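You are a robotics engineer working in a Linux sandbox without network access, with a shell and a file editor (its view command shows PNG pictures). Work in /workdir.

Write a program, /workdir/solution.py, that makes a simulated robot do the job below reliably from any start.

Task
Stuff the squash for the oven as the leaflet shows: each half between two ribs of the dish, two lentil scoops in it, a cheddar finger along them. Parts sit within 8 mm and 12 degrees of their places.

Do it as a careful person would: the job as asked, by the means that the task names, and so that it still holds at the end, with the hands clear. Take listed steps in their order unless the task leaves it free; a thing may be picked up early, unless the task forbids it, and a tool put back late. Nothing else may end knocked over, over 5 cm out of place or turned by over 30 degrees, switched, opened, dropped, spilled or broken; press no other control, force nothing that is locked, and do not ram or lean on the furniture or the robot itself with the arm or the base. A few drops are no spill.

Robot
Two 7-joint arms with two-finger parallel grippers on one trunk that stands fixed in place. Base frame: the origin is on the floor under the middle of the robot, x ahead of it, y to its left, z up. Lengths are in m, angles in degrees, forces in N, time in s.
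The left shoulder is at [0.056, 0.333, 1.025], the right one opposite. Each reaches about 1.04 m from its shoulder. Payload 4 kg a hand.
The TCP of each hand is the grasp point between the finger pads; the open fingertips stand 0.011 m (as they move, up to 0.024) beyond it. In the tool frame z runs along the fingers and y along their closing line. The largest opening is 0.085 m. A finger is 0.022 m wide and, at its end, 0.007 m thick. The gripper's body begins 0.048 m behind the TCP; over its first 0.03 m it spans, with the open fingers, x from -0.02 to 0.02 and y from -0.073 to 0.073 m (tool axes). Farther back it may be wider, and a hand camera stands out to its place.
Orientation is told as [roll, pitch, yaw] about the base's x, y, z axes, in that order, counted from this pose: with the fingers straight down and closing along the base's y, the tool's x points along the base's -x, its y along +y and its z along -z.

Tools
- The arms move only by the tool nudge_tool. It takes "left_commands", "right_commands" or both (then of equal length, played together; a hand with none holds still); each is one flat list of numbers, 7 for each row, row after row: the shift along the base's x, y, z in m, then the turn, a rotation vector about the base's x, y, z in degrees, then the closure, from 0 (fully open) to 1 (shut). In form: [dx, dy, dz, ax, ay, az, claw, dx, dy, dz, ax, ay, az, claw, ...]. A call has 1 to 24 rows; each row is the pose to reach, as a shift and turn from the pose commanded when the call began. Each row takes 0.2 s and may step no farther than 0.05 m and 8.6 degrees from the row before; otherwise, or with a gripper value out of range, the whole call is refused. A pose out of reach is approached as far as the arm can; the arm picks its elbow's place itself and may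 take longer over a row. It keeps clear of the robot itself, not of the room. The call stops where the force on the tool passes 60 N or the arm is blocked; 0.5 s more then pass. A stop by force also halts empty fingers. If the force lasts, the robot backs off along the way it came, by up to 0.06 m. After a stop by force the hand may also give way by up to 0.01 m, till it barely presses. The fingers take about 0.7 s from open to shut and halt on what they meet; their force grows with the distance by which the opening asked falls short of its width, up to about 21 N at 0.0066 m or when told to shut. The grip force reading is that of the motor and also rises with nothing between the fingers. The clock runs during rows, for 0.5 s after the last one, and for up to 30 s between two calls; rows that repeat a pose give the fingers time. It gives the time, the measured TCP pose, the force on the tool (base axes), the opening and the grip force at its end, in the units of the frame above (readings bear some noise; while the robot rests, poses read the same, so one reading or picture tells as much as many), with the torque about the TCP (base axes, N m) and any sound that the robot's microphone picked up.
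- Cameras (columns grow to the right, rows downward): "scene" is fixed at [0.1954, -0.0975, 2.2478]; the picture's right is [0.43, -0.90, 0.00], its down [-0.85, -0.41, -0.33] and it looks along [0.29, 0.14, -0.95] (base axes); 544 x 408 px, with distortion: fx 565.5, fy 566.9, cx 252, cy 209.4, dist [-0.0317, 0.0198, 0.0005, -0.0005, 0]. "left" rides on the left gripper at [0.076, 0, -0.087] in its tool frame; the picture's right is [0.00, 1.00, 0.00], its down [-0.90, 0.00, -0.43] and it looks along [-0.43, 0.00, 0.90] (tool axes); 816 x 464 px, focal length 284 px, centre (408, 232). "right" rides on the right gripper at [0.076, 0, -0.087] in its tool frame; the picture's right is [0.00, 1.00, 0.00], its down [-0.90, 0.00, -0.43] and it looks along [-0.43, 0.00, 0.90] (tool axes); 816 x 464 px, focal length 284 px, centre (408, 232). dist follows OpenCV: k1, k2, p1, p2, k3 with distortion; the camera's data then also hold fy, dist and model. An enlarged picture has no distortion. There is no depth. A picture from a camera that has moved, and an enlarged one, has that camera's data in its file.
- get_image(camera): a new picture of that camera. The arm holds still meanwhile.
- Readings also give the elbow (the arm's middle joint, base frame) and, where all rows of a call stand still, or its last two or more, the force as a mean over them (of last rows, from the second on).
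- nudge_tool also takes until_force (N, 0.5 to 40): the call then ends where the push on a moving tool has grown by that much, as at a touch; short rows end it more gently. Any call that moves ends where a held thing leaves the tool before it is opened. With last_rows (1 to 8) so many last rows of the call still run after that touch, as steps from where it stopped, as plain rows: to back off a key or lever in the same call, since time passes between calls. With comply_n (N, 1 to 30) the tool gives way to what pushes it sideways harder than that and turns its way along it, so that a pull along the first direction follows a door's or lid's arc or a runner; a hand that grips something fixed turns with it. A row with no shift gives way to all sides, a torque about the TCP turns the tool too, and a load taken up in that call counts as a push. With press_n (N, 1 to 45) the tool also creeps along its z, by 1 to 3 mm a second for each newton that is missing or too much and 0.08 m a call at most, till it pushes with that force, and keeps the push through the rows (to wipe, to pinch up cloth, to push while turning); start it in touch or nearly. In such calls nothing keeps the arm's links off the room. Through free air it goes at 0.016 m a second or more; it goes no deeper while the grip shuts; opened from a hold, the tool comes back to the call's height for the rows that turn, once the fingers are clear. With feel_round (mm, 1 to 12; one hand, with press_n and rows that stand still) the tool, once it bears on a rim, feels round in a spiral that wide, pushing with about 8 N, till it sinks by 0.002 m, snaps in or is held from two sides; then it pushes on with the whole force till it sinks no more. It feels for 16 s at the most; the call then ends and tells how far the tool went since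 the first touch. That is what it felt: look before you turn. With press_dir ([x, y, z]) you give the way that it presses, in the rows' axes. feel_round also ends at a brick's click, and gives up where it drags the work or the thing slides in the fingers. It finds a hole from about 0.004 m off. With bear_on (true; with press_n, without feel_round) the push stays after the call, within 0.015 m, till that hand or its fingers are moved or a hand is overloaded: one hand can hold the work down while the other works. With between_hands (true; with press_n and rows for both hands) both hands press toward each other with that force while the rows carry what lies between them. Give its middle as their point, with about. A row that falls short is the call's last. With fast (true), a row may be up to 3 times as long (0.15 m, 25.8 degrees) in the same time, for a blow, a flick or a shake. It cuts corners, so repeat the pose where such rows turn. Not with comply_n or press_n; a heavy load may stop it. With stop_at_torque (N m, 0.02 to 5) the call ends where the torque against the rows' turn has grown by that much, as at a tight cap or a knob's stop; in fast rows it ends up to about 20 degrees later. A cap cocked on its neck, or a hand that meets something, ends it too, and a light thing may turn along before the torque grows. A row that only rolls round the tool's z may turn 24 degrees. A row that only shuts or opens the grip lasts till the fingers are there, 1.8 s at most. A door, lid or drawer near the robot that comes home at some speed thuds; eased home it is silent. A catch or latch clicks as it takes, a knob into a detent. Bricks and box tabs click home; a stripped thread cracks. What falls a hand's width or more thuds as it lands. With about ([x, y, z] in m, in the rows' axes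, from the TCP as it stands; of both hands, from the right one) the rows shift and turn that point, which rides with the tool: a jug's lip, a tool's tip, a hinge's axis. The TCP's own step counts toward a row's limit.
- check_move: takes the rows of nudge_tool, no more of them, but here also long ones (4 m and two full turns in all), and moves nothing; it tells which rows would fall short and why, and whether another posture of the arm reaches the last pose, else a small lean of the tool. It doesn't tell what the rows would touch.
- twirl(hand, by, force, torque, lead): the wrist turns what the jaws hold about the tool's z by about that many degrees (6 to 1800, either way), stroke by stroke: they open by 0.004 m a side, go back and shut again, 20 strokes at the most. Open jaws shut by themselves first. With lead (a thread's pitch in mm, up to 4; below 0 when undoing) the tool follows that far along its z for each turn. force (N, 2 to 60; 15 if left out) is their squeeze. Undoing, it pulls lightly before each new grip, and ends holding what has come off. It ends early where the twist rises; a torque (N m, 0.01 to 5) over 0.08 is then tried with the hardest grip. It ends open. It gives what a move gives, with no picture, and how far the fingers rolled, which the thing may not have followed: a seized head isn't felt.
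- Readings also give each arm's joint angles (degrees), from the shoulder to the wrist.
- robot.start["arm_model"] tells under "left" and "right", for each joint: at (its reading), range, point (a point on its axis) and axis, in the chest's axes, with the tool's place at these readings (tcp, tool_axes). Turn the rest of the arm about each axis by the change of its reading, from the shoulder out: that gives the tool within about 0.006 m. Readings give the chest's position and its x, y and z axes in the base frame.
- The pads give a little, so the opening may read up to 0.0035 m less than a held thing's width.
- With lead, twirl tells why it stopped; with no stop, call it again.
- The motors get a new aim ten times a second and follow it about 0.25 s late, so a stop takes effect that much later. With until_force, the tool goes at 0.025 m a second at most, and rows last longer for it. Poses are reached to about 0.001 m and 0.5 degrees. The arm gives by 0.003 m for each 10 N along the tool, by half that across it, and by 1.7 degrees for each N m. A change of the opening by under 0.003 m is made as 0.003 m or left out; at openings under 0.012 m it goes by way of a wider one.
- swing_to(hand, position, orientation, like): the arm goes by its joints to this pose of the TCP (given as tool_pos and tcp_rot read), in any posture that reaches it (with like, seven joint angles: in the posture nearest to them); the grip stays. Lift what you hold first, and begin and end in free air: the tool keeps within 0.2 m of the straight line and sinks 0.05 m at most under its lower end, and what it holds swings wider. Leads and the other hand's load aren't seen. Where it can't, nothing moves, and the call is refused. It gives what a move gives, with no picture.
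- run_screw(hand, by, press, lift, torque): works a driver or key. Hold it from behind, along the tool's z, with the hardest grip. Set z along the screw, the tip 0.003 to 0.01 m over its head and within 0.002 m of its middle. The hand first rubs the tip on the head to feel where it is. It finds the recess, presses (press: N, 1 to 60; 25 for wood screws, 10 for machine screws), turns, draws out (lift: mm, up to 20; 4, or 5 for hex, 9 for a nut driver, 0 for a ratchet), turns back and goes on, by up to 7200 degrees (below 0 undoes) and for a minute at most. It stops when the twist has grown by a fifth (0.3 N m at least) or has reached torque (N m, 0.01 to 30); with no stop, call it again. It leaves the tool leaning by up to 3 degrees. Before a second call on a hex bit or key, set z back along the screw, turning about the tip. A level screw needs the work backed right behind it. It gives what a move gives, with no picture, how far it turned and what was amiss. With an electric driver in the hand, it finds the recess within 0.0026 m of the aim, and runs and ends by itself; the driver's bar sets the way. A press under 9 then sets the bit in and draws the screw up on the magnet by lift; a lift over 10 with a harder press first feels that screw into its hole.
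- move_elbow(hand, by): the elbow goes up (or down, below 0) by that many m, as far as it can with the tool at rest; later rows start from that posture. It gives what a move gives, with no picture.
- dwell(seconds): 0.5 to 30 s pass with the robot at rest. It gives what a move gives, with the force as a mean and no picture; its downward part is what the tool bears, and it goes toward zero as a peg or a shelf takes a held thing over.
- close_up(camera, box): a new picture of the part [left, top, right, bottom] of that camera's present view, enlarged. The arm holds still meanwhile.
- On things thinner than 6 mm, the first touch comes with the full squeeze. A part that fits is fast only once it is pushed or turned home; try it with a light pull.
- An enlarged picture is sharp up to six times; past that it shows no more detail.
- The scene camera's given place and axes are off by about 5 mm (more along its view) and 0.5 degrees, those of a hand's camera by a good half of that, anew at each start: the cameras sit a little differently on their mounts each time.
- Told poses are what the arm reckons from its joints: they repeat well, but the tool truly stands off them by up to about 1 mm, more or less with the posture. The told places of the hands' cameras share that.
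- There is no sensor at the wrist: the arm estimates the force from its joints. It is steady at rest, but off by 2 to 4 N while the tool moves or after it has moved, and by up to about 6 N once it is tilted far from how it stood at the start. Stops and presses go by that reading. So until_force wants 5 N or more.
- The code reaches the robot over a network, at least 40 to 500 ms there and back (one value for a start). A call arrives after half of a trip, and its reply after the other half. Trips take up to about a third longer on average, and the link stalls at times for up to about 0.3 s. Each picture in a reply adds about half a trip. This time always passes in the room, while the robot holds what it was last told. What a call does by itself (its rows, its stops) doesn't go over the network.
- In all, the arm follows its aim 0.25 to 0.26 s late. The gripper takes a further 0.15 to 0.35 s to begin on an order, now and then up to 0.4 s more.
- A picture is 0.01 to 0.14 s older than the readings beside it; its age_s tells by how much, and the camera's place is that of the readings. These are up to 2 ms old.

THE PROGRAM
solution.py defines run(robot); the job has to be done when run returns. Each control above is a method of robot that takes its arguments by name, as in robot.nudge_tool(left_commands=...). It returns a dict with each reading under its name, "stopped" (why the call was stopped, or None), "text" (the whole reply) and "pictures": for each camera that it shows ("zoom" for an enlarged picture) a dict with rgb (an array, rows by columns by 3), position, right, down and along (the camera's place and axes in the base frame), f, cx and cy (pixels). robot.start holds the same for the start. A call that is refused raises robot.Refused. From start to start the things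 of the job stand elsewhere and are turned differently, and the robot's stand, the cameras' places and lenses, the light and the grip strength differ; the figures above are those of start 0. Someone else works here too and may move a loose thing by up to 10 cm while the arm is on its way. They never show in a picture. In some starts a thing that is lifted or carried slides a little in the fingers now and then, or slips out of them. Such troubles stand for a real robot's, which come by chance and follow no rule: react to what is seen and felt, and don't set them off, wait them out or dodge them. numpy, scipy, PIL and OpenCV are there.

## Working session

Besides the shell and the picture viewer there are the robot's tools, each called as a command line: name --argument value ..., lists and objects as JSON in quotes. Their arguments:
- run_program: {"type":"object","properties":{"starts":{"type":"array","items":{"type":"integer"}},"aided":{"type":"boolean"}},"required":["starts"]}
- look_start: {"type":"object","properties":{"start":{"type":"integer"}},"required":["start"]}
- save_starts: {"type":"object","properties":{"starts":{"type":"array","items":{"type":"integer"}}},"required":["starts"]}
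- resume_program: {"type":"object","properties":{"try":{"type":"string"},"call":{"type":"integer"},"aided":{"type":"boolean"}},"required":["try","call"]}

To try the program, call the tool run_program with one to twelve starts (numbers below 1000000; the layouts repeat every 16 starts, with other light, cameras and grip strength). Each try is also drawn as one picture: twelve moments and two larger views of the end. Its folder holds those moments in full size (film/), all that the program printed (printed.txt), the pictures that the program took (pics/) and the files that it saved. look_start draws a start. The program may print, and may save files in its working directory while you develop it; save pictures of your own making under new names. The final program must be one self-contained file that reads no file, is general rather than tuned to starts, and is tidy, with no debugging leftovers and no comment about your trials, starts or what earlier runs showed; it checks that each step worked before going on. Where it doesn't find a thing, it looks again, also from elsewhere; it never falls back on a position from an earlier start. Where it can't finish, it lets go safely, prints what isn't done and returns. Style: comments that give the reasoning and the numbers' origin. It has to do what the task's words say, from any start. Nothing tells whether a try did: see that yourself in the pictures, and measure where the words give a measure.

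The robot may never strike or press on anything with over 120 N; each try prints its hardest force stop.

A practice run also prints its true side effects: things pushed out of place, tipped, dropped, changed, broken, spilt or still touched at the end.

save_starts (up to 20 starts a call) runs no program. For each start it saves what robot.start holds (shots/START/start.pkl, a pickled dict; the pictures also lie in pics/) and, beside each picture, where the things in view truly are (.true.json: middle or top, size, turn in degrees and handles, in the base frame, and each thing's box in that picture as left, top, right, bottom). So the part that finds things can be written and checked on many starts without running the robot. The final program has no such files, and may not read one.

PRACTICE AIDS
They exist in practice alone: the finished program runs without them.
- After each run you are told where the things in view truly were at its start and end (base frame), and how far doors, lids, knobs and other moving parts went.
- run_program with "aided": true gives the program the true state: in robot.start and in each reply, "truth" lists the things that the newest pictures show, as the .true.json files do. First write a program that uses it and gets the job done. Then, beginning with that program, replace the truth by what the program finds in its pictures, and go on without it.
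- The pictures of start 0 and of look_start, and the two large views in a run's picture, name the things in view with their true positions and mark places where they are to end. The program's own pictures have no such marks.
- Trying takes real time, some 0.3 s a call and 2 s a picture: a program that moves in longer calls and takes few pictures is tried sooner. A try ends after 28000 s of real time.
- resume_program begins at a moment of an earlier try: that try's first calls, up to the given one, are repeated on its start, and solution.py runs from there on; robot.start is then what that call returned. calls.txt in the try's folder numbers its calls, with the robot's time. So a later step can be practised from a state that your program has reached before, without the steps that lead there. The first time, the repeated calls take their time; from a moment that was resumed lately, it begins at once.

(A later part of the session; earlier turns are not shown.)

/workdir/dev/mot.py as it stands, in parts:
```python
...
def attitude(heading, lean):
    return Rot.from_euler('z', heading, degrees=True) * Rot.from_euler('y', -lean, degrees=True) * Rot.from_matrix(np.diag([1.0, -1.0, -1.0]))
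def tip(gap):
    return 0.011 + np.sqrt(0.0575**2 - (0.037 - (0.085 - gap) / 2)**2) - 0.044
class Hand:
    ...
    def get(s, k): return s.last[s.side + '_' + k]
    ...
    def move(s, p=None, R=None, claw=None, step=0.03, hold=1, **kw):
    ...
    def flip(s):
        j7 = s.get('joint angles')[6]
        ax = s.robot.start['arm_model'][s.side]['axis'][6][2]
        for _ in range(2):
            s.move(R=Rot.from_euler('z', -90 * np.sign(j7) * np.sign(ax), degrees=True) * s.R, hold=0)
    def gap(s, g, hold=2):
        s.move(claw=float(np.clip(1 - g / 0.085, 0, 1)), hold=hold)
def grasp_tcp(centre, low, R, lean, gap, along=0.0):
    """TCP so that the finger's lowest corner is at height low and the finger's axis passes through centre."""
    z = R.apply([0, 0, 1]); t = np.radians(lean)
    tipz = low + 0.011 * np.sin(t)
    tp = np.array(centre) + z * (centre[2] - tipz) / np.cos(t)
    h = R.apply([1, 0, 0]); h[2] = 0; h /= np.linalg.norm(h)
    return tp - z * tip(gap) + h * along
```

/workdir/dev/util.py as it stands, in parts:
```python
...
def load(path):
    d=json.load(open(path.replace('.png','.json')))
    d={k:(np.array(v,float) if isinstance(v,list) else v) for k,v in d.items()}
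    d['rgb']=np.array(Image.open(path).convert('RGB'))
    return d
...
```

```bash
cd /workdir && cat runs/007_start1/log.txt
```

```text
0.008 30 0.044 0.0295 (2.2, 0.0308, 2.6, '') 0.0308 2.8  [0.754, -0.347, 0.774] 129.0 1
0.008 30 0.044 0.0295 (2.2, 0.0308, 2.9, '') 0.0308 2.9  [0.754, -0.347, 0.773] 129.0 0
0.008 30 0.044 0.0295 (2.2, 0.0308, 2.6, '') 0.0308 2.3  [0.754, -0.346, 0.773] 129.0 0
0.008 30 0.044 0.0295 (2.2, 0.0308, 2.5, '') 0.0308 2.3  [0.754, -0.346, 0.773] 129.0 0
0.008 30 0.036 0.0295 (2.1, 0.0308, 2.2, '') 0.0308 2.1  [0.754, -0.346, 0.773] 129.0 0
0.008 30 0.036 0.0295 (2.1, 0.0308, 2.5, '') 0.0308 2.3  [0.754, -0.346, 0.773] 129.0 0
0.008 30 0.036 0.0295 (2.1, 0.0308, 2.9, '') 0.0308 2.0  [0.754, -0.346, 0.773] 129.0 0
0.008 30 0.036 0.0295 (2.1, 0.0308, 2.9, '') 0.0308 2.8  [0.754, -0.346, 0.773] 129.0 0
0.008 30 0.044 0.028 (2.1, 0.0304, 5.8, '') 0.0304 5.7  [0.754, -0.346, 0.773] 129.0 0
0.008 30 0.044 0.028 (1.9, 0.0304, 4.4, '') 0.0304 4.8  [0.754, -0.346, 0.774] 129.0 0
0.008 30 0.044 0.0295 (3.0, 0.0384, 0.9, 'STOP') 0.0308 2.5  [0.735, -0.43, 0.773] -157.0 0
0.008 30 0.044 0.0295 (2.3, 0.0308, 2.6, '') 0.0308 2.2  [0.735, -0.43, 0.773] -157.0 0
0.008 30 0.044 0.0295 (2.1, 0.0308, 1.8, '') 0.0308 2.5  [0.735, -0.43, 0.773] -157.0 0
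0.008 30 0.044 0.0295 (2.1, 0.0308, 2.7, '') 0.0308 2.5  [0.735, -0.43, 0.773] -157.0 0
0.008 30 0.036 0.0295 (2.0, 0.0308, 2.5, '') 0.0308 2.3  [0.735, -0.43, 0.773] -157.0 0
0.008 30 0.036 0.0295 (2.1, 0.0308, 2.3, '') 0.0308 2.2  [0.735, -0.43, 0.773] -157.0 0
0.008 30 0.036 0.0295 (2.2, 0.0308, 2.4, '') 0.0308 2.6  [0.735, -0.43, 0.773] -157.0 0
0.008 30 0.036 0.0295 (2.0, 0.0308, 2.8, '') 0.0308 2.5  [0.735, -0.43, 0.773] -157.0 0
0.008 30 0.044 0.028 (2.2, 0.0304, 5.6, '') 0.0304 5.5  [0.735, -0.43, 0.773] -156.0 0
0.008 30 0.044 0.028 (2.1, 0.0304, 4.9, '') 0.0304 5.1  [0.735, -0.43, 0.773] -156.0 0
0.008 30 0.044 0.0295 (3.0, 0.0308, 2.2, '') 0.0308 3.0  [0.672, -0.366, 0.773] -90.0 0
0.008 30 0.044 0.0295 (2.3, 0.0312, 2.4, '') 0.0312 2.9  [0.672, -0.366, 0.773] -90.0 0
0.008 30 0.044 0.0295 (2.7, 0.0308, 3.8, '') 0.0308 3.7  [0.672, -0.366, 0.773] -90.0 0
0.008 30 0.044 0.0295 (2.2, 0.0308, 3.1, '') 0.0308 2.7  [0.672, -0.366, 0.773] -90.0 0
0.008 30 0.036 0.0295 (2.4, 0.0312, 2.6, '') 0.0312 2.4  [0.672, -0.366, 0.773] -90.0 0
0.008 30 0.036 0.0295 (2.7, 0.0308, 3.0, '') 0.0308 2.7  [0.673, -0.366, 0.774] -90.0 0
0.008 30 0.036 0.0295 (2.2, 0.0312, 2.9, '') 0.0312 2.7  [0.673, -0.366, 0.774] -90.0 0
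0.008 30 0.036 0.0295 (2.1, 0.0312, 2.5, '') 0.0312 2.4  [0.673, -0.366, 0.774] -90.0 0
0.008 30 0.044 0.028 (2.4, 0.0304, 5.4, '') 0.0304 5.0  [0.673, -0.366, 0.774] -90.0 0
0.008 30 0.044 0.028 (2.2, 0.0304, 6.6, '') 0.0304 6.1  [0.673, -0.366, 0.774] -90.0 0
0.003 30 0.044 0.0295 (2.4, 0.0388, 0.2, 'STOP') 0.0321 1.5 STOP [0.754, -0.347, 0.773] 129.0 0
0.003 30 0.044 0.0295 (2.1, 0.0308, 2.6, '') 0.0308 2.3  [0.754, -0.347, 0.773] 129.0 0
0.003 30 0.044 0.0295 (2.3, 0.0308, 2.5, '') 0.0308 2.4  [0.754, -0.347, 0.773] 129.0 0
0.003 30 0.044 0.0295 (2.2, 0.0308, 2.2, '') 0.0308 2.8  [0.754, -0.347, 0.773] 129.0 0
0.003 30 0.036 0.0295 (2.2, 0.0308, 2.3, '') 0.0308 1.8  [0.754, -0.347, 0.773] 130.0 0
0.003 30 0.036 0.0295 (2.2, 0.0308, 2.2, '') 0.0308 1.9  [0.754, -0.347, 0.773] 130.0 0
0.003 30 0.036 0.0295 (2.1, 0.0304, 2.0, '') 0.0304 2.3  [0.754, -0.347, 0.773] 130.0 0
0.003 30 0.036 0.0295 (2.1, 0.0304, 2.5, '') 0.0304 2.3  [0.754, -0.347, 0.773] 130.0 0
0.003 30 0.044 0.028 (2.2, 0.0304, 3.9, '') 0.0304 3.6  [0.754, -0.347, 0.774] 130.0 0
0.003 30 0.044 0.028 (2.1, 0.0304, 4.7, '') 0.0304 4.7  [0.754, -0.347, 0.773] 130.0 0
0.011 15 0.044 0.0295 (2.2, 0.0312, 2.5, '') 0.0312 2.7  [0.672, -0.435, 0.773] -90.0 0
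0.011 15 0.044 0.0295 (2.7, 0.0312, 3.5, '') 0.0312 3.1  [0.672, -0.435, 0.773] -90.0 0
0.011 15 0.044 0.0295 (2.1, 0.0312, 2.3, '') 0.0312 2.6  [0.672, -0.435, 0.773] -90.0 0
0.011 15 0.044 0.0295 (2.9, 0.0312, 3.1, 'STOP') 0.0312 2.7  [0.673, -0.435, 0.773] -90.0 0
0.011 15 0.036 0.0295 (1.9, 0.0312, 2.9, '') 0.0312 2.4  [0.673, -0.435, 0.773] -90.0 0
0.011 15 0.036 0.0295 (2.9, 0.0312, 3.2, '') 0.0312 3.4  [0.673, -0.435, 0.773] -90.0 0
0.011 15 0.036 0.0295 (2.1, 0.0312, 3.3, '') 0.0312 2.7  [0.673, -0.435, 0.773] -90.0 0
0.011 15 0.036 0.0295 (2.5, 0.0308, 2.4, '') 0.0312 3.5  [0.673, -0.435, 0.773] -90.0 0
0.011 15 0.044 0.028 (2.1, 0.0308, 5.8, '') 0.0308 5.8  [0.673, -0.435, 0.773] -90.0 0
0.011 15 0.044 0.028 (2.2, 0.0308, 6.9, '') 0.0308 6.4  [0.673, -0.435, 0.773] -90.0 0
```

```bash
cd /workdir && cat > dev/e4.py <<'EOF'
def run(robot):
    R = Hand(robot,'right'); R.flip(); R.move([0.46,-0.3,1.05], attitude(0,30), claw=0)
    T = robot.get_image(camera='right')['truth']
    def near(T,c): return min([t for t in T if 'scoop' in t['name']], key=lambda t:np.linalg.norm(np.array(t['centre'][:2])-c[:2]))
    f=open('log.txt','w')
    c=np.array([0.672,-0.435]); lean=30; low=0.008
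    c=np.array(near(T,np.array(c))['centre']); A=attitude(0,lean)
    P = grasp_tcp([c[0],c[1],0.776], 0.76+low, A, lean, 0.031)
    R.move(P+[0,0,0.06], A, claw=1-0.044/0.085); robot.get_image(camera='right'); R.move(P, step=0.012)
    for name,seq in (('direct',(0.0295,)),('two',(0.0335,0.0295)),('firm',(0.028,))):
        res=[]
        for k in range(14):
            R.gap(0.044,0); R.move(P+[0,0.0015*(-1)**k,0],hold=0)
            for ask in seq[:-1]: R.gap(ask,0)
            t0=R.last['time']; R.gap(seq[-1],3)
            res.append('%.1f/%.1f/%.1f%s'%(R.last['time']-t0,1000*R.get('finger_gap'),R.get('finger_force'),' STOP' if R.last['stopped'] else ''))
        print(name,'  '.join(res),near(R.last['truth'],c)['centre'],file=f)
    R.gap(0.044); R.move(P+[0,0,0.06])
EOF
cat dev/mot.py dev/e4.py > solution.py
```

```text
(no output)
```

run_program --starts '[5,1]' --aided true

```text
start 5: the program ran to its end; ended at 196 s after 149 calls; force stops 0; side effects: none; picture: runs/008_start5/film.png
truly, at the start (base frame, m): hollow squash half middle [0.712, 0.255, 0.775], turned -90.0 degrees; lentil stuffing scoop middle [0.747, -0.295, 0.773], turned -90.0 degrees; lentil stuffing scoop middle [0.666, -0.309, 0.773], turned -96.0 degrees; cheddar finger middle [0.583, 0.217, 0.765], turned 161.0 degrees; hollow squash half middle [0.712, 0.172, 0.775], turned -90.0 degrees; lentil stuffing scoop middle [0.747, -0.365, 0.773], turned -90.0 degrees; lentil stuffing scoop middle [0.672, -0.365, 0.773], turned -90.0 degrees; cheddar finger middle [0.588, 0.11, 0.765], turned -89.0 degrees; hollow squash half middle [0.712, 0.089, 0.775], turned -90.0 degrees; lentil stuffing scoop middle [0.747, -0.435, 0.773], turned -90.0 degrees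; lentil stuffing scoop middle [0.672, -0.435, 0.773], turned -90.0 degrees; cheddar finger middle [0.602, -0.365, 0.765], turned 0.0 degrees; walnut carving board middle [0.672, -0.1, 0.755], turned -90.0 degrees; ribbed oven dish middle [0.694, -0.1, 0.773], turned -90.0 degrees
truly, at the end (base frame, m): hollow squash half middle [0.712, 0.255, 0.775], turned -90.0 degrees; lentil stuffing scoop middle [0.747, -0.295, 0.773], turned -90.0 degrees; lentil stuffing scoop middle [0.666, -0.309, 0.773], turned -96.0 degrees; cheddar finger middle [0.583, 0.217, 0.765], turned 161.0 degrees; hollow squash half middle [0.712, 0.172, 0.775], turned -90.0 degrees; lentil stuffing scoop middle [0.747, -0.365, 0.773], turned -90.0 degrees; lentil stuffing scoop middle [0.672, -0.365, 0.773], turned -90.0 degrees; cheddar finger middle [0.588, 0.11, 0.765], turned -89.0 degrees; hollow squash half middle [0.712, 0.089, 0.775], turned -90.0 degrees; lentil stuffing scoop middle [0.747, -0.435, 0.773], turned -90.0 degrees; lentil stuffing scoop middle [0.685, -0.436, 0.773], turned -84.0 degrees; cheddar finger middle [0.602, -0.365, 0.765], turned 0.0 degrees; squash leaflet middle [0.942, -0.276, 0.883], turned -84.0 degrees; ribbed oven dish middle [0.694, -0.1, 0.773], turned -90.0 degrees; walnut carving board middle [0.672, -0.1, 0.755], turned -90.0 degrees; salt shaker middle [1.1, -0.45, 0.794], turned -90.0 degrees

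start 1: the program ran to its end; ended at 252 s after 149 calls; force stops 0; side effects: none; picture: runs/008_start1/film.png
truly, at the start (base frame, m): hollow squash half middle [0.712, 0.255, 0.775], turned -90.0 degrees; lentil stuffing scoop middle [0.747, -0.295, 0.773], turned -90.0 degrees; lentil stuffing scoop middle [0.66, -0.308, 0.773], turned 34.0 degrees; cheddar finger middle [0.602, 0.225, 0.765], turned 0.0 degrees; hollow squash half middle [0.712, 0.172, 0.775], turned -90.0 degrees; lentil stuffing scoop middle [0.754, -0.346, 0.773], turned 129.0 degrees; lentil stuffing scoop middle [0.672, -0.365, 0.773], turned -90.0 degrees; cheddar finger middle [0.589, 0.104, 0.765], turned -114.0 degrees; hollow squash half middle [0.712, 0.089, 0.775], turned -90.0 degrees; lentil stuffing scoop middle [0.735, -0.429, 0.773], turned -157.0 degrees; lentil stuffing scoop middle [0.672, -0.435, 0.773], turned -90.0 degrees; cheddar finger middle [0.602, -0.365, 0.765], turned 0.0 degrees; walnut carving board middle [0.672, -0.1, 0.755], turned -90.0 degrees; ribbed oven dish middle [0.694, -0.1, 0.773], turned -90.0 degrees; squash leaflet middle [0.943, -0.29, 0.883], turned -85.0 degrees
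truly, at the end (base frame, m): hollow squash half middle [0.712, 0.255, 0.775], turned -90.0 degrees; lentil stuffing scoop middle [0.747, -0.295, 0.773], turned -90.0 degrees; lentil stuffing scoop middle [0.66, -0.308, 0.773], turned 34.0 degrees; cheddar finger middle [0.602, 0.225, 0.765], turned 0.0 degrees; hollow squash half middle [0.712, 0.172, 0.775], turned -90.0 degrees; lentil stuffing scoop middle [0.754, -0.346, 0.773], turned 129.0 degrees; lentil stuffing scoop middle [0.672, -0.365, 0.773], turned -90.0 degrees; cheddar finger middle [0.589, 0.104, 0.765], turned -114.0 degrees; hollow squash half middle [0.712, 0.089, 0.775], turned -90.0 degrees; lentil stuffing scoop middle [0.735, -0.429, 0.773], turned -157.0 degrees; lentil stuffing scoop middle [0.682, -0.437, 0.773], turned -98.0 degrees; cheddar finger middle [0.602, -0.365, 0.765], turned 0.0 degrees; squash leaflet middle [0.943, -0.29, 0.883], turned -85.0 degrees; ribbed oven dish middle [0.694, -0.1, 0.773], turned -90.0 degrees; walnut carving board middle [0.672, -0.1, 0.755], turned -90.0 degrees
```

```bash
cd /workdir && cat runs/008_start5/log.txt runs/008_start1/log.txt
```

```text
direct 1.8/31.4/3.3  1.8/31.4/3.0  1.8/31.4/3.8  1.8/31.4/3.1  2.7/31.4/2.7  1.8/31.4/3.1  2.3/31.4/3.1  1.8/31.4/2.5  1.8/31.4/1.9  2.5/31.4/3.5  1.8/31.4/2.3  1.8/31.4/2.2  2.0/30.7/2.6  1.8/30.7/1.3 [0.675, -0.437, 0.773]
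two 1.4/30.7/2.5  1.4/30.7/1.3  1.4/30.4/2.2  1.4/30.4/2.0  1.4/30.4/1.8  1.4/30.4/1.8  1.5/30.4/1.3  1.6/30.1/1.8  1.6/30.4/0.3  1.4/30.1/1.2  1.8/30.1/0.6  1.4/30.1/0.3  1.8/30.1/0.7  1.8/30.1/0.3 [0.68, -0.437, 0.773]
firm 1.8/29.4/2.4  1.8/29.1/1.5  2.0/29.4/1.9  1.8/29.1/2.3  1.8/29.1/2.2  1.8/29.1/2.0  1.8/29.1/2.1  1.8/29.1/1.9  1.8/29.1/2.3  2.0/28.8/1.4  1.9/28.8/1.6  2.2/36.5/0.0 STOP  1.8/28.8/1.8  1.8/28.5/1.4 [0.685, -0.436, 0.773]
direct 2.1/31.2/3.3  2.7/31.2/4.0  2.2/31.2/2.9  2.3/30.8/4.6  2.2/31.2/3.2  2.3/31.2/2.4  2.8/33.6/0.1  2.9/29.5/22.8  2.2/31.2/3.5  2.2/31.2/2.9  3.0/31.2/2.8  2.2/31.2/2.1  2.1/31.2/2.3  2.2/31.2/2.8 [0.673, -0.437, 0.773]
two 2.8/31.2/3.1  2.2/31.2/2.8  2.6/31.2/3.5  2.0/31.2/2.6  1.9/31.2/2.9  2.8/30.8/3.1  2.1/30.8/2.2  2.6/37.2/1.7 STOP  1.7/30.8/2.1  1.8/30.4/2.1  1.8/30.4/2.5  1.8/30.4/2.3  1.8/30.4/2.3  1.7/30.4/2.5 [0.677, -0.437, 0.773]
firm 2.2/30.0/3.8  2.1/30.0/4.5  2.4/29.5/5.0  2.1/30.0/3.4  3.2/29.5/3.3 STOP  3.5/29.5/3.3 STOP  2.1/29.5/2.4  2.3/29.5/2.6  2.2/29.3/2.5  2.0/29.3/2.3  2.2/29.3/2.4  2.3/29.3/2.2  2.1/29.3/2.0  2.3/29.3/2.1 [0.682, -0.436, 0.773]
```

```bash
cd /workdir && cat > dev/e4.py <<'EOF'
def run(robot):
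    R = Hand(robot,'right'); R.flip(); R.move([0.46,-0.3,1.05], attitude(0,30), claw=0)
    T = robot.get_image(camera='right')['truth']
    def near(T,c): return min([t for t in T if 'scoop' in t['name']], key=lambda t:np.linalg.norm(np.array(t['centre'][:2])-c[:2]))
    f=open('log.txt','w')
    rng=np.random.default_rng(0)
    for name,c,lean,low,ask,hold,off in (('base',[0.672,-0.435],30,0.008,0.0295,3,1),('centred',[0.672,-0.365],30,0.008,0.0295,3,0),('lean10',[0.66,-0.308],10,0.008,0.0295,3,1),('low',[0.747,-0.295],30,0.002,0.0295,3,1),('onerow',[0.754,-0.346],30,0.008,0.0295,0,1),('high',[0.735,-0.429],25,0.012,0.0295,3,1)):
        c=np.array(near(T,np.array(c))['centre']); A=attitude(0,lean)
        P = grasp_tcp([c[0],c[1],0.768+low], 0.76+low, A, lean, 0.031)
        R.move(P+[0,0,0.06], A, claw=1-0.044/0.085); robot.get_image(camera='right'); R.move(P, step=0.012)
        res=[]
        for k in range(24):
            R.gap(0.040,0); c=np.array(near(R.last['truth'],c)['centre'])
            R.move(grasp_tcp([c[0],c[1],0.768+low], 0.76+low, A, lean, 0.031)+[0,0.0015*off*(-1)**k,0],hold=0)
            t0=R.last['time']; R.gap(ask,hold); a=R.last
            s='%.1f/%.1f/%.0f%s'%(R.last['time']-t0,1000*R.get('finger_gap'),R.get('finger_force'),'S' if R.last['stopped'] else '')
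            odd=R.last['stopped'] or not 1.2<R.get('finger_force')<5 or R.get('finger_gap')>0.032
            for j in range(3):
                R.last=robot.dwell(seconds=0.5)
                if odd or not 1.2<R.get('finger_force')<5 or R.get('finger_gap')>0.032:
                    odd=True; s+='>%d:%.1f/%.0f'%(j,1000*R.get('finger_gap'),R.get('finger_force'))
            res.append(s if odd else s[:3])
        print(name,' '.join(res),R.get('finger_gap'),file=f)
        R.gap(0.044); R.move(R.p+[0,0,0.06]); T=R.last['truth']
EOF
cat dev/mot.py dev/e4.py > solution.py
```

```text
(no output)
```

run_program --starts '[1]' --aided true

```text
start 1: the program ran to its end; ended at 1390 s after 898 calls; force stops 0; side effects: none; picture: runs/009_start1/film.png
truly, at the start (base frame, m): hollow squash half middle [0.712, 0.255, 0.775], turned -90.0 degrees; lentil stuffing scoop middle [0.747, -0.295, 0.773], turned -90.0 degrees; lentil stuffing scoop middle [0.66, -0.308, 0.773], turned 34.0 degrees; cheddar finger middle [0.602, 0.225, 0.765], turned 0.0 degrees; hollow squash half middle [0.712, 0.172, 0.775], turned -90.0 degrees; lentil stuffing scoop middle [0.754, -0.346, 0.773], turned 129.0 degrees; lentil stuffing scoop middle [0.672, -0.365, 0.773], turned -90.0 degrees; cheddar finger middle [0.589, 0.104, 0.765], turned -114.0 degrees; hollow squash half middle [0.712, 0.089, 0.775], turned -90.0 degrees; lentil stuffing scoop middle [0.735, -0.429, 0.773], turned -157.0 degrees; lentil stuffing scoop middle [0.672, -0.435, 0.773], turned -90.0 degrees; cheddar finger middle [0.602, -0.365, 0.765], turned 0.0 degrees; walnut carving board middle [0.672, -0.1, 0.755], turned -90.0 degrees; ribbed oven dish middle [0.694, -0.1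, 0.773], turned -90.0 degrees; squash leaflet middle [0.943, -0.29, 0.883], turned -85.0 degrees
truly, at the end (base frame, m): hollow squash half middle [0.712, 0.255, 0.775], turned -90.0 degrees; lentil stuffing scoop middle [0.746, -0.304, 0.773], turned -98.0 degrees; lentil stuffing scoop middle [0.659, -0.32, 0.773], turned 44.0 degrees; cheddar finger middle [0.602, 0.225, 0.765], turned 0.0 degrees; hollow squash half middle [0.712, 0.172, 0.775], turned -90.0 degrees; lentil stuffing scoop middle [0.758, -0.366, 0.773], turned 135.0 degrees; lentil stuffing scoop middle [0.673, -0.372, 0.773], turned -91.0 degrees; cheddar finger middle [0.589, 0.104, 0.765], turned -114.0 degrees; hollow squash half middle [0.712, 0.089, 0.775], turned -90.0 degrees; lentil stuffing scoop middle [0.737, -0.441, 0.773], turned -160.0 degrees; lentil stuffing scoop middle [0.673, -0.447, 0.773], turned -98.0 degrees; cheddar finger middle [0.602, -0.365, 0.765], turned 0.0 degrees; squash leaflet middle [0.943, -0.29, 0.883], turned -85.0 degrees; ribbed oven dish middle [0.694, -0.1, 0.773], turned -90.0 degrees; walnut carving board middle [0.672, -0.1, 0.755], turned -90.0 degrees
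```

```bash
cd /workdir && cat runs/009_start1/log.txt
```

```text
base 2.2 2.7 2.1 3.0/31.6/3S>0:31.2/2>1:31.2/4>2:31.2/4 2.1 2.4 2.1 2.7 2.2 2.6 2.1 2.1/30.8/5>2:30.8/5 2.2 2.6 2.0 3.4/31.2/4S>0:31.2/4>1:31.2/3>2:31.2/4 2.7 2.2 2.2 2.8 2.2 2.1 2.1 2.6 0.0308
centred 2.2 2.2 2.1 2.2 2.8 2.2 2.1/30.8/4>2:30.8/5 2.2 2.7 2.1 2.6 2.4 2.8 2.1 2.7 2.1 2.9 2.1 2.8 2.1 2.1 2.8/38.4/0>0:30.8/3>1:30.8/2>2:30.8/3 2.2 2.2 0.0312
lean10 2.2 2.5 2.1 2.2 2.1 2.0 2.2 2.3 3.0 2.1 2.0 2.2 2.3 2.2 2.2 2.1 2.1 2.1 2.0 2.1 2.2 2.2 2.0 2.2 0.0304
low 2.1 2.2 2.2 2.1 2.1 2.1 2.1 2.2 2.1 2.0 1.9 2.1 1.9 2.2 2.1 2.2 2.2 2.0 2.2 2.2 2.3 2.2 2.1 2.2 0.0308
onerow 1.6 1.6 1.5 1.5 1.7 1.5 1.6 1.5 1.6 1.5 1.6 1.6 2.5/32.1/2S>0:30.4/2>1:30.4/2>2:30.4/2 2.5/32.8/2S>0:30.0/2>1:30.0/2>2:30.0/2 1.6/30.4/1>0:30.4/1>1:30.4/1>2:30.4/1 1.6/30.4/2>1:30.4/1>2:30.4/2 1.6 1.6/30.4/1>0:30.4/1>1:30.4/1>2:30.4/1 1.5/30.4/2>2:30.4/1 1.5 1.4/30.4/1>0:30.4/1>1:30.4/1>2:30.4/2 1.6 1.5 2.3/30.0/2S>0:30.0/2>1:30.0/3>2:30.0/2 0.03
high 2.3/30.4/1>0:30.4/1>1:30.4/0>2:30.4/0 2.5 2.4/30.8/0S>0:30.0/1>1:30.0/1>2:30.0/2 2.1/30.4/1>0:30.4/2>1:30.4/1>2:30.4/1 2.1 2.2/30.4/1>0:30.4/0>1:30.4/0>2:30.4/0 2.2/30.0/1>0:30.0/1>1:30.0/1>2:30.0/1 2.1/30.4/1>0:30.4/1>1:30.4/1>2:30.4/0 1.9 2.1/30.4/1>0:30.4/1>1:30.4/1>2:30.4/0 2.3/30.4/1>0:30.4/2>1:30.4/1>2:30.4/2 2.2/30.4/1>0:30.4/1>1:30.4/1>2:30.4/1 2.2/30.0/1>2:30.0/1 2.2/30.4/0>0:30.4/0>1:30.4/1>2:30.4/1 2.1 2.1/30.4/1>0:30.4/0>1:30.4/0>2:30.4/0 2.1 2.1/30.4/1>0:30.4/0>1:30.4/0>2:30.4/0 2.1 2.5/37.9/0S>0:30.4/2>1:30.4/2>2:30.4/2 2.0/30.4/1>0:30.4/1>1:30.4/0>2:30.4/0 2.1/30.0/1>0:30.0/1>1:30.0/2>2:30.0/1 2.0/30.4/1>0:30.4/1>1:30.4/0>2:30.4/1 2.3/30.0/1>0:30.0/1>1:30.0/2>2:30.0/2 0.03
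```

```bash
cd /workdir && cat > dev/e4.py <<'EOF'
def run(robot):
    R = Hand(robot,'right'); R.flip(); R.move([0.46,-0.3,1.05], attitude(0,30), claw=0)
    T = robot.get_image(camera='right')['truth']
    def near(T,c): return min([t for t in T if 'scoop' in t['name']], key=lambda t:np.linalg.norm(np.array(t['centre'][:2])-c[:2]))
    f=open('log.txt','w')
    rng=np.random.default_rng(0)
    for c,lean,a,b,ask in (([0.672,-0.435],28,6,8,0.0295),([0.672,-0.365],28,3,6,0.0295),([0.66,-0.308],15,3,7,0.0295),([0.747,-0.295],28,6,8,0.0288),([0.754,-0.346],28,4,7,0.0288),([0.735,-0.429],22,7,11,0.0295)):
        c=np.array(near(T,np.array(c))['centre']); A=attitude(0,lean)
        low=11-a*np.cos(np.radians(lean))-b*np.sin(np.radians(lean))
        def pose(c): return np.array([c[0],c[1],0.771])-A.apply([b/1000-0.011,0,tip(0.031)-a/1000])
        R.move(pose(c)+[0,0,0.06], A, claw=1-0.044/0.085); robot.get_image(camera='right')
        res=[]
        for k in range(20):
            t=near(R.last['truth'],c); c=np.array(t['centre'])
            if t['tilt']>10: break
            P=pose(c)+[*rng.normal(0,0.0008,2),0]
            R.move(P,hold=0,step=0.012)
            t0=R.last['time']; R.gap(ask,2)
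            s='%.1f%s'%(R.last['time']-t0,'S' if R.last['stopped'] else '')
            if R.last['stopped'] or R.get('finger_gap')>0.032: R.gap(ask,2); s+='!'
            R.move(P+[0,0,(20-low)/1000],hold=0,step=0.012); c1=np.array(near(R.last['truth'],c)['centre']); F=R.get('finger_force')
            R.gap(0.040,0); c2=np.array(near(R.last['truth'],c)['centre'])
            res.append(s+'/%.0f:%d,%d'%(F,*np.round(1000*(c2-c1)[:2])))
        print(lean,a,b,'low %.1f'%low,ask,' '.join(res),file=f)
        R.gap(0.044); R.move(R.p+[0,0,0.06]); T=R.last['truth']
EOF
cat dev/mot.py dev/e4.py > solution.py
```

```text
(no output)
```

run_program --starts '[1]' --aided true

```text
start 1: the program ran to its end; ended at 531 s after 331 calls; force stops 0; side effects: none; picture: runs/010_start1/film.png
truly, at the start (base frame, m): hollow squash half middle [0.712, 0.255, 0.775], turned -90.0 degrees; lentil stuffing scoop middle [0.747, -0.295, 0.773], turned -90.0 degrees; lentil stuffing scoop middle [0.66, -0.308, 0.773], turned 34.0 degrees; cheddar finger middle [0.602, 0.225, 0.765], turned 0.0 degrees; hollow squash half middle [0.712, 0.172, 0.775], turned -90.0 degrees; lentil stuffing scoop middle [0.754, -0.346, 0.773], turned 129.0 degrees; lentil stuffing scoop middle [0.672, -0.365, 0.773], turned -90.0 degrees; cheddar finger middle [0.589, 0.104, 0.765], turned -114.0 degrees; hollow squash half middle [0.712, 0.089, 0.775], turned -90.0 degrees; lentil stuffing scoop middle [0.735, -0.429, 0.773], turned -157.0 degrees; lentil stuffing scoop middle [0.672, -0.435, 0.773], turned -90.0 degrees; cheddar finger middle [0.602, -0.365, 0.765], turned 0.0 degrees; walnut carving board middle [0.672, -0.1, 0.755], turned -90.0 degrees; ribbed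 oven dish middle [0.694, -0.1, 0.773], turned -90.0 degrees; squash leaflet middle [0.943, -0.29, 0.883], turned -85.0 degrees
truly, at the end (base frame, m): hollow squash half middle [0.712, 0.255, 0.775], turned -90.0 degrees; lentil stuffing scoop middle [0.824, -0.337, 0.765], turned -123.0 degrees; lentil stuffing scoop middle [0.685, -0.31, 0.775], turned 87.0 degrees; cheddar finger middle [0.602, 0.225, 0.765], turned 0.0 degrees; hollow squash half middle [0.712, 0.172, 0.775], turned -90.0 degrees; lentil stuffing scoop middle [0.841, -0.413, 0.763], turned 51.0 degrees; lentil stuffing scoop middle [0.67, -0.368, 0.773], turned -78.0 degrees; cheddar finger middle [0.589, 0.104, 0.765], turned -114.0 degrees; hollow squash half middle [0.712, 0.089, 0.775], turned -90.0 degrees; lentil stuffing scoop middle [0.78, -0.448, 0.773], turned -72.0 degrees; lentil stuffing scoop middle [0.674, -0.433, 0.773], turned -101.0 degrees; cheddar finger middle [0.602, -0.365, 0.765], turned 0.0 degrees; squash leaflet middle [0.943, -0.29, 0.883], turned -85.0 degrees; ribbed oven dish middle [0.694, -0.1, 0.773], turned -90.0 degrees; walnut carving board middle [0.672, -0.1, 0.755], turned -90.0 degrees
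```

```bash
cd /workdir && cat runs/010_start1/log.txt
```

```text
28 6 8 low 1.9 0.0295 2.0/3:-1,0 2.0/2:0,0 2.0/2:0,0 2.0/2:-1,0 1.9/2:-1,0 2.0/2:0,0 1.9/2:0,0 1.9/3:-1,0 2.0/2:0,0 1.7/3:0,0 2.0/2:1,-1 2.0/2:0,-1 2.3S!/2:0,0 2.0/2:0,1 2.4S!/2:0,0 1.9/2:0,0 2.5S!/2:0,2 1.9/2:0,0 2.3S!/3:0,1 2.4S!/2:0,1
28 3 6 low 5.5 0.0295 2.9!/3:0,0 1.9/3:0,1 1.9/2:0,0 2.0/2:-1,1 2.0/2:0,0 2.0/3:-1,0 2.0/2:0,0 1.9/3:0,0 2.2/2:0,0 1.9/2:0,0 2.0/2:0,0 1.9/2:0,0 2.0/2:-1,0 2.1/3:0,0 1.9/2:0,0 1.9/2:0,0 2.3S!/1:0,0 2.0/2:0,0 2.6S!/1:0,0 2.4S!/1:0,0
15 3 7 low 6.3 0.0295 1.9/3:0,0 2.0/3:-1,0 1.9/2:0,0 1.8/2:0,1 1.9/2:26,0
28 6 8 low 1.9 0.0288 2.0/3:0,0 2.1/5:0,1 2.0/4:-1,0 2.1/5:0,1 1.9/3:0,0 2.2/4:0,0 1.9/3:0,1 3.2S!/2:0,0 2.0/2:0,0 2.5S!/2:0,0 1.9/2:0,0 2.3S!/2:0,0 2.0/1:0,0 2.4S!/2:0,0 2.4S!/0:0,0 1.9/2:-1,-1 1.9/1:0,0 2.0/2:10,-46 1.9/0:0,0 2.0/0:0,0
28 4 7 low 4.2 0.0288 
22 7 11 low 0.4 0.0295 2.1/2:0,0 1.9/2:0,0 2.5S!/2:-1,1 2.0/1:0,1 1.8/1:0,0 2.0/1:-1,1 1.9/1:45,-23
```

```bash
cd /workdir && python3 -c "
import pickle,numpy as np
for s in (0,1,3,5,6):
    o=pickle.load(open(f'runs/006_start{s}/out.pkl','rb'))
    if s==0: print([list(r.keys()) for r in o if r['call']=='get_image'][0])
    res=[]
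    for i,r in enumerate(o):
        if r['tag'].startswith('hover'):
            a,b=o[i+1],o[i+2]
            res.append('%s%.1f'%(r['tag'][6],b['time']-a['time']))
    print(s,' '.join(res))
"
cat > dev/e4.py <<'EOF'
def run(robot):
    R = Hand(robot,'right'); R.flip(); R.move([0.46,-0.3,1.05], attitude(0,30), claw=0)
    T = robot.get_image(camera='right')['truth']
    def near(T,c): return min([t for t in T if 'scoop' in t['name']], key=lambda t:np.linalg.norm(np.array(t['centre'][:2])-c[:2]))
    f=open('log.txt','w')
    rng=np.random.default_rng(0)
    for c,lean,a,b,ask,mode in (([0.672,-0.385],28,1,8,0.0295,'still'),([0.672,-0.315],28,1,8,0.0295,'move')):
        c=np.array(near(T,np.array(c))['centre']); A=attitude(0,lean)
        def pose(c): return np.array([c[0],c[1],0.771])-A.apply([b/1000-0.011,0,tip(0.031)-a/1000])
        R.move(pose(c)+[0,0,0.06], A, claw=1-0.044/0.085); robot.get_image(camera='right')
        for k in range(24):
            t=near(R.last['truth'],c); c=np.array(t['centre'])
            P=pose(c)+[*rng.normal(0,0.0008,2),0]
            R.move(P,hold=0,step=0.012)
            t0=R.last['time']; s=[]
            if mode=='still': R.gap(ask,0)
            else: R.move(P+[0.0005,0,0],claw=1-ask/0.085,hold=0)
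            for j in range(5):
                s.append('%.1f:%.1f/%.0f%s'%(R.last['time']-t0,1000*R.get('finger_gap'),R.get('finger_force'),'S' if R.last['stopped'] else ''))
                R.last=robot.dwell(seconds=0.5)
            print(mode,' '.join(s),file=f)
            R.gap(0.040,0)
        R.gap(0.044); R.move(R.p+[0,0,0.06]); T=R.last['truth']
EOF
cat dev/mot.py dev/e4.py > solution.py
```

```text
['stopped', 'text', 'taken', 'truth', 'pictures', 'call', 'tag']
0 h1.7 h1.8 h1.8 s2.2 s1.7 s2.5 s1.9 s1.7 s1.7 c1.9 c1.8 c2.2
1 h2.2 h2.2 h2.2 s2.6 s2.2 s2.9 s2.2 s2.7 s2.2 c2.1 c2.1 c2.1
3 h2.0 h1.9 h2.0 s2.0 s2.0 s2.0 s1.9 s2.0 s2.2 c1.9 c2.0 c2.2
5 h1.9 h1.8 h2.0 s1.8 s1.9 s1.8 s1.8 s2.1 s1.8 c2.3 c1.8 c1.8
6 h2.0 h2.3 h1.8 s1.8 s1.8 s1.7 s1.8 s1.8 s2.1 c2.6 c1.8 c2.5
```

run_program --starts '[15]' --aided true

```text
start 15: the program ran to its end; ended at 430 s after 396 calls; force stops 0; side effects: none; picture: runs/011_start15/film.png
truly, at the start (base frame, m): hollow squash half middle [0.712, 0.305, 0.775], turned -90.0 degrees; lentil stuffing scoop middle [0.747, -0.245, 0.773], turned -90.0 degrees; lentil stuffing scoop middle [0.672, -0.245, 0.773], turned -90.0 degrees; cheddar finger middle [0.602, 0.275, 0.765], turned 0.0 degrees; hollow squash half middle [0.712, 0.222, 0.775], turned -90.0 degrees; lentil stuffing scoop middle [0.747, -0.315, 0.773], turned -90.0 degrees; lentil stuffing scoop middle [0.672, -0.315, 0.773], turned -90.0 degrees; cheddar finger middle [0.602, 0.16, 0.765], turned 0.0 degrees; hollow squash half middle [0.712, 0.139, 0.775], turned -90.0 degrees; lentil stuffing scoop middle [0.766, -0.366, 0.773], turned -53.0 degrees; lentil stuffing scoop middle [0.672, -0.385, 0.773], turned -90.0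 degrees; cheddar finger middle [0.602, -0.315, 0.765], turned 0.0 degrees; walnut carving board middle [0.672, -0.05, 0.755], turned -90.0 degrees; ribbed oven dish middle [0.694, -0.05, 0.773], turned -90.0 degrees
truly, at the end (base frame, m): hollow squash half middle [0.712, 0.305, 0.775], turned -90.0 degrees; lentil stuffing scoop middle [0.751, -0.238, 0.773], turned -91.0 degrees; lentil stuffing scoop middle [0.672, -0.245, 0.773], turned -90.0 degrees; cheddar finger middle [0.602, 0.275, 0.765], turned 0.0 degrees; hollow squash half middle [0.712, 0.222, 0.775], turned -90.0 degrees; lentil stuffing scoop middle [0.758, -0.318, 0.773], turned -89.0 degrees; lentil stuffing scoop middle [0.729, -0.278, 0.773], turned -104.0 degrees; cheddar finger middle [0.602, 0.16, 0.765], turned 0.0 degrees; hollow squash half middle [0.712, 0.139, 0.775], turned -90.0 degrees; lentil stuffing scoop middle [0.766, -0.366, 0.773], turned -53.0 degrees; lentil stuffing scoop middle [0.673, -0.381, 0.773], turned -90.0 degrees; cheddar finger middle [0.602, -0.315, 0.765], turned 0.0 degrees; squash leaflet middle [0.95, -0.223, 0.883], turned -93.0 degrees; ribbed oven dish middle [0.694, -0.05, 0.773], turned -90.0 degrees; walnut carving board middle [0.672, -0.05, 0.755], turned -90.0 degrees; dinner fork middle [0.905, 0.117, 0.772], turned 19.0 degrees
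```

```bash
cd /workdir && cat runs/011_start15/log.txt | sed 's/still/s/; s/move/m/' | awk '{printf "%s %s", $1,$2; for(i=3;i<=NF;i++){split($i,a,":"); printf " %s",a[2]}; print ""}'
```

```text
s 1.0:30.7/4 30.7/4 30.7/5 30.7/4 30.7/4
s 1.2:30.7/4 30.7/4 30.7/4 30.7/4 30.7/4
s 1.3:31.4/4 31.4/3 31.4/4 31.4/4 31.4/3
s 1.2:31.4/3 31.4/3 31.4/3 31.4/3 31.4/4
s 1.2:31.4/4 31.4/4 31.4/3 31.4/4 31.4/4
s 1.2:31.4/3 31.4/3 31.4/3 31.4/3 31.4/3
s 1.2:31.4/4 31.4/3 31.4/4 31.4/3 31.4/3
s 1.2:31.4/3 31.4/3 31.4/3 31.4/4 31.4/4
s 1.2:31.4/4 31.4/3 31.4/3 31.4/4 31.4/4
s 1.0:31.4/3 31.4/3 31.4/3 31.4/3 31.4/3
s 1.0:31.4/3 31.4/3 31.4/3 31.4/4 31.4/4
s 1.2:31.4/4 31.4/3 31.4/4 31.4/4 31.4/3
s 1.1:31.4/4 31.4/3 31.4/3 31.4/3 31.4/3
s 1.1:31.4/3 31.4/3 31.4/3 31.4/3 31.4/3
s 1.2:31.4/3 31.4/3 31.4/3 31.4/3 31.4/3
s 1.2:31.4/3 31.4/3 31.4/3 31.4/3 31.4/3
s 1.0:31.4/3 31.4/3 31.4/3 31.4/3 31.4/4
s 1.3:31.4/3 31.4/4 31.4/3 31.4/3 31.4/3
s 1.1:31.4/3 31.4/3 31.4/3 31.4/4 31.4/4
s 1.0:31.4/3 31.4/3 31.4/3 31.4/3 31.4/3
s 1.2:31.4/3 31.4/3 31.4/3 31.4/4 31.4/4
s 1.1:31.4/3 31.4/3 31.4/3 31.4/4 31.4/3
s 1.2:31.4/3 31.4/4 31.4/3 31.4/3 31.4/4
s 1.2:31.4/3 31.4/4 31.4/3 31.4/4 31.4/4
m 1.1:29.7/0 29.7/0 29.7/0 29.7/0 29.7/0
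m 1.2:30.4/3 30.4/3 30.4/2 30.4/2 30.4/2
m 1.2:30.4/3 30.4/3 30.4/3 30.4/3 30.4/2
m 1.2:30.4/3 30.4/3 30.4/3 30.4/3 30.4/4
m 1.2:30.4/3 30.4/3 30.4/3 30.4/3 30.4/3
m 1.2:28.4/28 30.0/0 30.0/0 30.0/0 30.0/0
m 0.9:30.0/0 30.0/0 30.0/0 30.0/0 30.0/0
m 1.1:30.0/0 30.0/0 30.0/0 30.0/0 30.0/0
m 1.2:30.0/0 30.0/0 30.0/0 30.0/0 30.0/0
m 1.0:30.0/0 30.0/0 30.0/0 30.0/0 30.0/0
m 1.0:30.0/0 30.0/0 30.0/0 30.0/0 30.0/0
m 1.2:30.0/0 30.0/0 30.0/0 30.0/0 30.0/0
m 1.1:30.0/0 30.0/0 30.0/0 30.0/0 30.0/0
m 1.2:30.0/0 30.0/0 30.0/0 30.0/0 30.0/0
m 1.0:30.0/0 30.0/0 30.0/0 30.0/0 30.0/0
m 1.1:30.0/0 30.0/0 30.0/0 30.0/0 30.0/0
m 1.1:30.0/0 30.0/0 30.0/0 30.0/0 30.0/0
m 1.1:30.0/0 30.0/0 30.0/0 30.0/0 30.0/0
m 1.2:30.0/0 30.0/0 30.0/0 30.0/0 30.0/0
m 1.2:30.0/0 30.0/0 30.0/0 30.0/0 30.0/0
m 1.0:30.0/0 30.0/0 30.0/0 30.0/0 30.0/0
m 1.2:30.0/0 30.0/0 30.0/0 30.0/0 30.0/0
m 1.2:30.0/0 30.0/0 30.0/0 30.0/0 30.0/0
m 1.2:30.0/0 30.0/0 30.0/0 30.0/0 30.0/0
```

```bash
cd /workdir && cat > dev/e4.py <<'EOF'
def run(robot):
    R = Hand(robot,'right'); R.flip(); R.move([0.46,-0.3,1.05], attitude(0,30), claw=0)
    T = robot.get_image(camera='right')['truth']
    def near(T,c): return min([t for t in T if 'scoop' in t['name']], key=lambda t:np.linalg.norm(np.array(t['centre'][:2])-c[:2]))
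    f=open('log.txt','w')
    rng=np.random.default_rng(0)
    S={'a':(0.0295,),'b':(0.0283,),'c':(0.0304,),'d':(0.033,0.0295),'e':(0.0315,0.0283)}
    res={k:[] for k in S}
    A=attitude(0,25); a,b=4,8
    def pose(c): return np.array([c[0],c[1],0.771])-A.apply([b/1000-0.011,0,tip(0.031)-a/1000])
    for n,c in enumerate([t['centre'] for t in T if 'scoop' in t['name']]):
        c=np.array(near(T,np.array(c))['centre'])
        R.move(pose(c)+[0,0,0.06], A, claw=1-0.042/0.085); robot.get_image(camera='right')
        for k in range(40):
            name='abcde'[(k+n)%5]
            t=near(R.last['truth'],c)
            if t['tilt']>10 or np.linalg.norm(c-t['centre'])>0.006: res[name].append('FLUNG'); break
            c=np.array(t['centre'])
            R.move(pose(c)+[*rng.normal(0,0.0006,2),0],hold=0,step=0.012)
            s=''
            for ask in S[name]:
                R.gap(ask,0)
                if R.last['stopped']: s+='S'
            g,F=R.get('finger_gap'),R.get('finger_force')
            R.last=robot.dwell(seconds=0.5)
            if abs(g-R.get('finger_gap'))>0.0005 or F>8 or g>0.0325: s+='[%.1f/%.0f]'%(1000*g,F)
            res[name].append(('%d.%d'%(n,k)+s+'_' if s else '')+'%.0f'%R.get('finger_force'))
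            R.gap(0.040,0)
        R.gap(0.044); R.move(R.p+[0,0,0.06]); T=R.last['truth']
    for k in res: print(k,' '.join(res[k]),file=f)
EOF
cat dev/mot.py dev/e4.py > solution.py
```

```text
(no output)
```

run_program --starts '[1,0]' --aided true

```text
start 1: the program ran to its end; ended at 1589 s after 1084 calls; force stops 0; side effects: none; picture: runs/012_start1/film.png
truly, at the start (base frame, m): hollow squash half middle [0.712, 0.255, 0.775], turned -90.0 degrees; lentil stuffing scoop middle [0.747, -0.295, 0.773], turned -90.0 degrees; lentil stuffing scoop middle [0.66, -0.308, 0.773], turned 34.0 degrees; cheddar finger middle [0.602, 0.225, 0.765], turned 0.0 degrees; hollow squash half middle [0.712, 0.172, 0.775], turned -90.0 degrees; lentil stuffing scoop middle [0.754, -0.346, 0.773], turned 129.0 degrees; lentil stuffing scoop middle [0.672, -0.365, 0.773], turned -90.0 degrees; cheddar finger middle [0.589, 0.104, 0.765], turned -114.0 degrees; hollow squash half middle [0.712, 0.089, 0.775], turned -90.0 degrees; lentil stuffing scoop middle [0.735, -0.429, 0.773], turned -157.0 degrees; lentil stuffing scoop middle [0.672, -0.435, 0.773], turned -90.0 degrees; cheddar finger middle [0.602, -0.365, 0.765], turned 0.0 degrees; walnut carving board middle [0.672, -0.1, 0.755], turned -90.0 degrees; ribbed oven dish middle [0.694, -0.1, 0.773], turned -90.0 degrees; squash leaflet middle [0.943, -0.29, 0.883], turned -85.0 degrees
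truly, at the end (base frame, m): hollow squash half middle [0.712, 0.255, 0.775], turned -90.0 degrees; lentil stuffing scoop middle [0.75, -0.317, 0.773], turned -93.0 degrees; lentil stuffing scoop middle [0.661, -0.327, 0.773], turned 39.0 degrees; cheddar finger middle [0.602, 0.225, 0.765], turned 0.0 degrees; hollow squash half middle [0.712, 0.172, 0.775], turned -90.0 degrees; lentil stuffing scoop middle [0.762, -0.394, 0.773], turned 116.0 degrees; lentil stuffing scoop middle [0.679, -0.401, 0.773], turned -75.0 degrees; cheddar finger middle [0.589, 0.104, 0.765], turned -114.0 degrees; hollow squash half middle [0.712, 0.089, 0.775], turned -90.0 degrees; lentil stuffing scoop middle [0.736, -0.452, 0.773], turned -165.0 degrees; lentil stuffing scoop middle [0.675, -0.453, 0.773], turned -105.0 degrees; cheddar finger middle [0.602, -0.365, 0.765], turned 0.0 degrees; squash leaflet middle [0.943, -0.29, 0.883], turned -85.0 degrees; ribbed oven dish middle [0.694, -0.1, 0.773], turned -90.0 degrees; walnut carving board middle [0.672, -0.1, 0.755], turned -90.0 degrees

start 0: the program ran to its end; ended at 1179 s after 1084 calls; force stops 0; side effects: none; picture: runs/012_start0/film.png
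truly, at the start (base frame, m): hollow squash half middle [0.712, 0.455, 0.775], turned -90.0 degrees; lentil stuffing scoop middle [0.747, -0.095, 0.773], turned -90.0 degrees; lentil stuffing scoop middle [0.68, -0.077, 0.773], turned -76.0 degrees; cheddar finger middle [0.602, 0.425, 0.765], turned 0.0 degrees; hollow squash half middle [0.712, 0.372, 0.775], turned -90.0 degrees; lentil stuffing scoop middle [0.756, -0.155, 0.773], turned -68.0 degrees; lentil stuffing scoop middle [0.672, -0.165, 0.773], turned -90.0 degrees; cheddar finger middle [0.602, 0.31, 0.765], turned 0.0 degrees; hollow squash half middle [0.712, 0.289, 0.775], turned -90.0 degrees; lentil stuffing scoop middle [0.747, -0.235, 0.773], turned -90.0 degrees; lentil stuffing scoop middle [0.672, -0.235, 0.773], turned -90.0 degrees; cheddar finger middle [0.602, -0.165, 0.765], turned 0.0 degrees; walnut carving board middle [0.672, 0.1, 0.755], turned -90.0 degrees; ribbed oven dish middle [0.694, 0.1, 0.773], turned -90.0 degrees
truly, at the end (base frame, m): hollow squash half middle [0.712, 0.455, 0.775], turned -90.0 degrees; lentil stuffing scoop middle [0.748, -0.068, 0.773], turned -84.0 degrees; lentil stuffing scoop middle [0.685, -0.059, 0.773], turned -75.0 degrees; cheddar finger middle [0.602, 0.425, 0.765], turned 0.0 degrees; hollow squash half middle [0.712, 0.372, 0.775], turned -90.0 degrees; lentil stuffing scoop middle [0.757, -0.14, 0.773], turned -75.0 degrees; lentil stuffing scoop middle [0.675, -0.143, 0.773], turned -88.0 degrees; cheddar finger middle [0.602, 0.31, 0.765], turned 0.0 degrees; hollow squash half middle [0.712, 0.289, 0.775], turned -90.0 degrees; lentil stuffing scoop middle [0.749, -0.214, 0.773], turned -87.0 degrees; lentil stuffing scoop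 middle [0.675, -0.209, 0.773], turned -85.0 degrees; cheddar finger middle [0.602, -0.165, 0.765], turned 0.0 degrees; squash leaflet middle [0.933, -0.068, 0.883], turned -83.0 degrees; walnut carving board middle [0.672, 0.1, 0.755], turned -90.0 degrees; ribbed oven dish middle [0.694, 0.112, 0.773], turned -90.0 degrees
```

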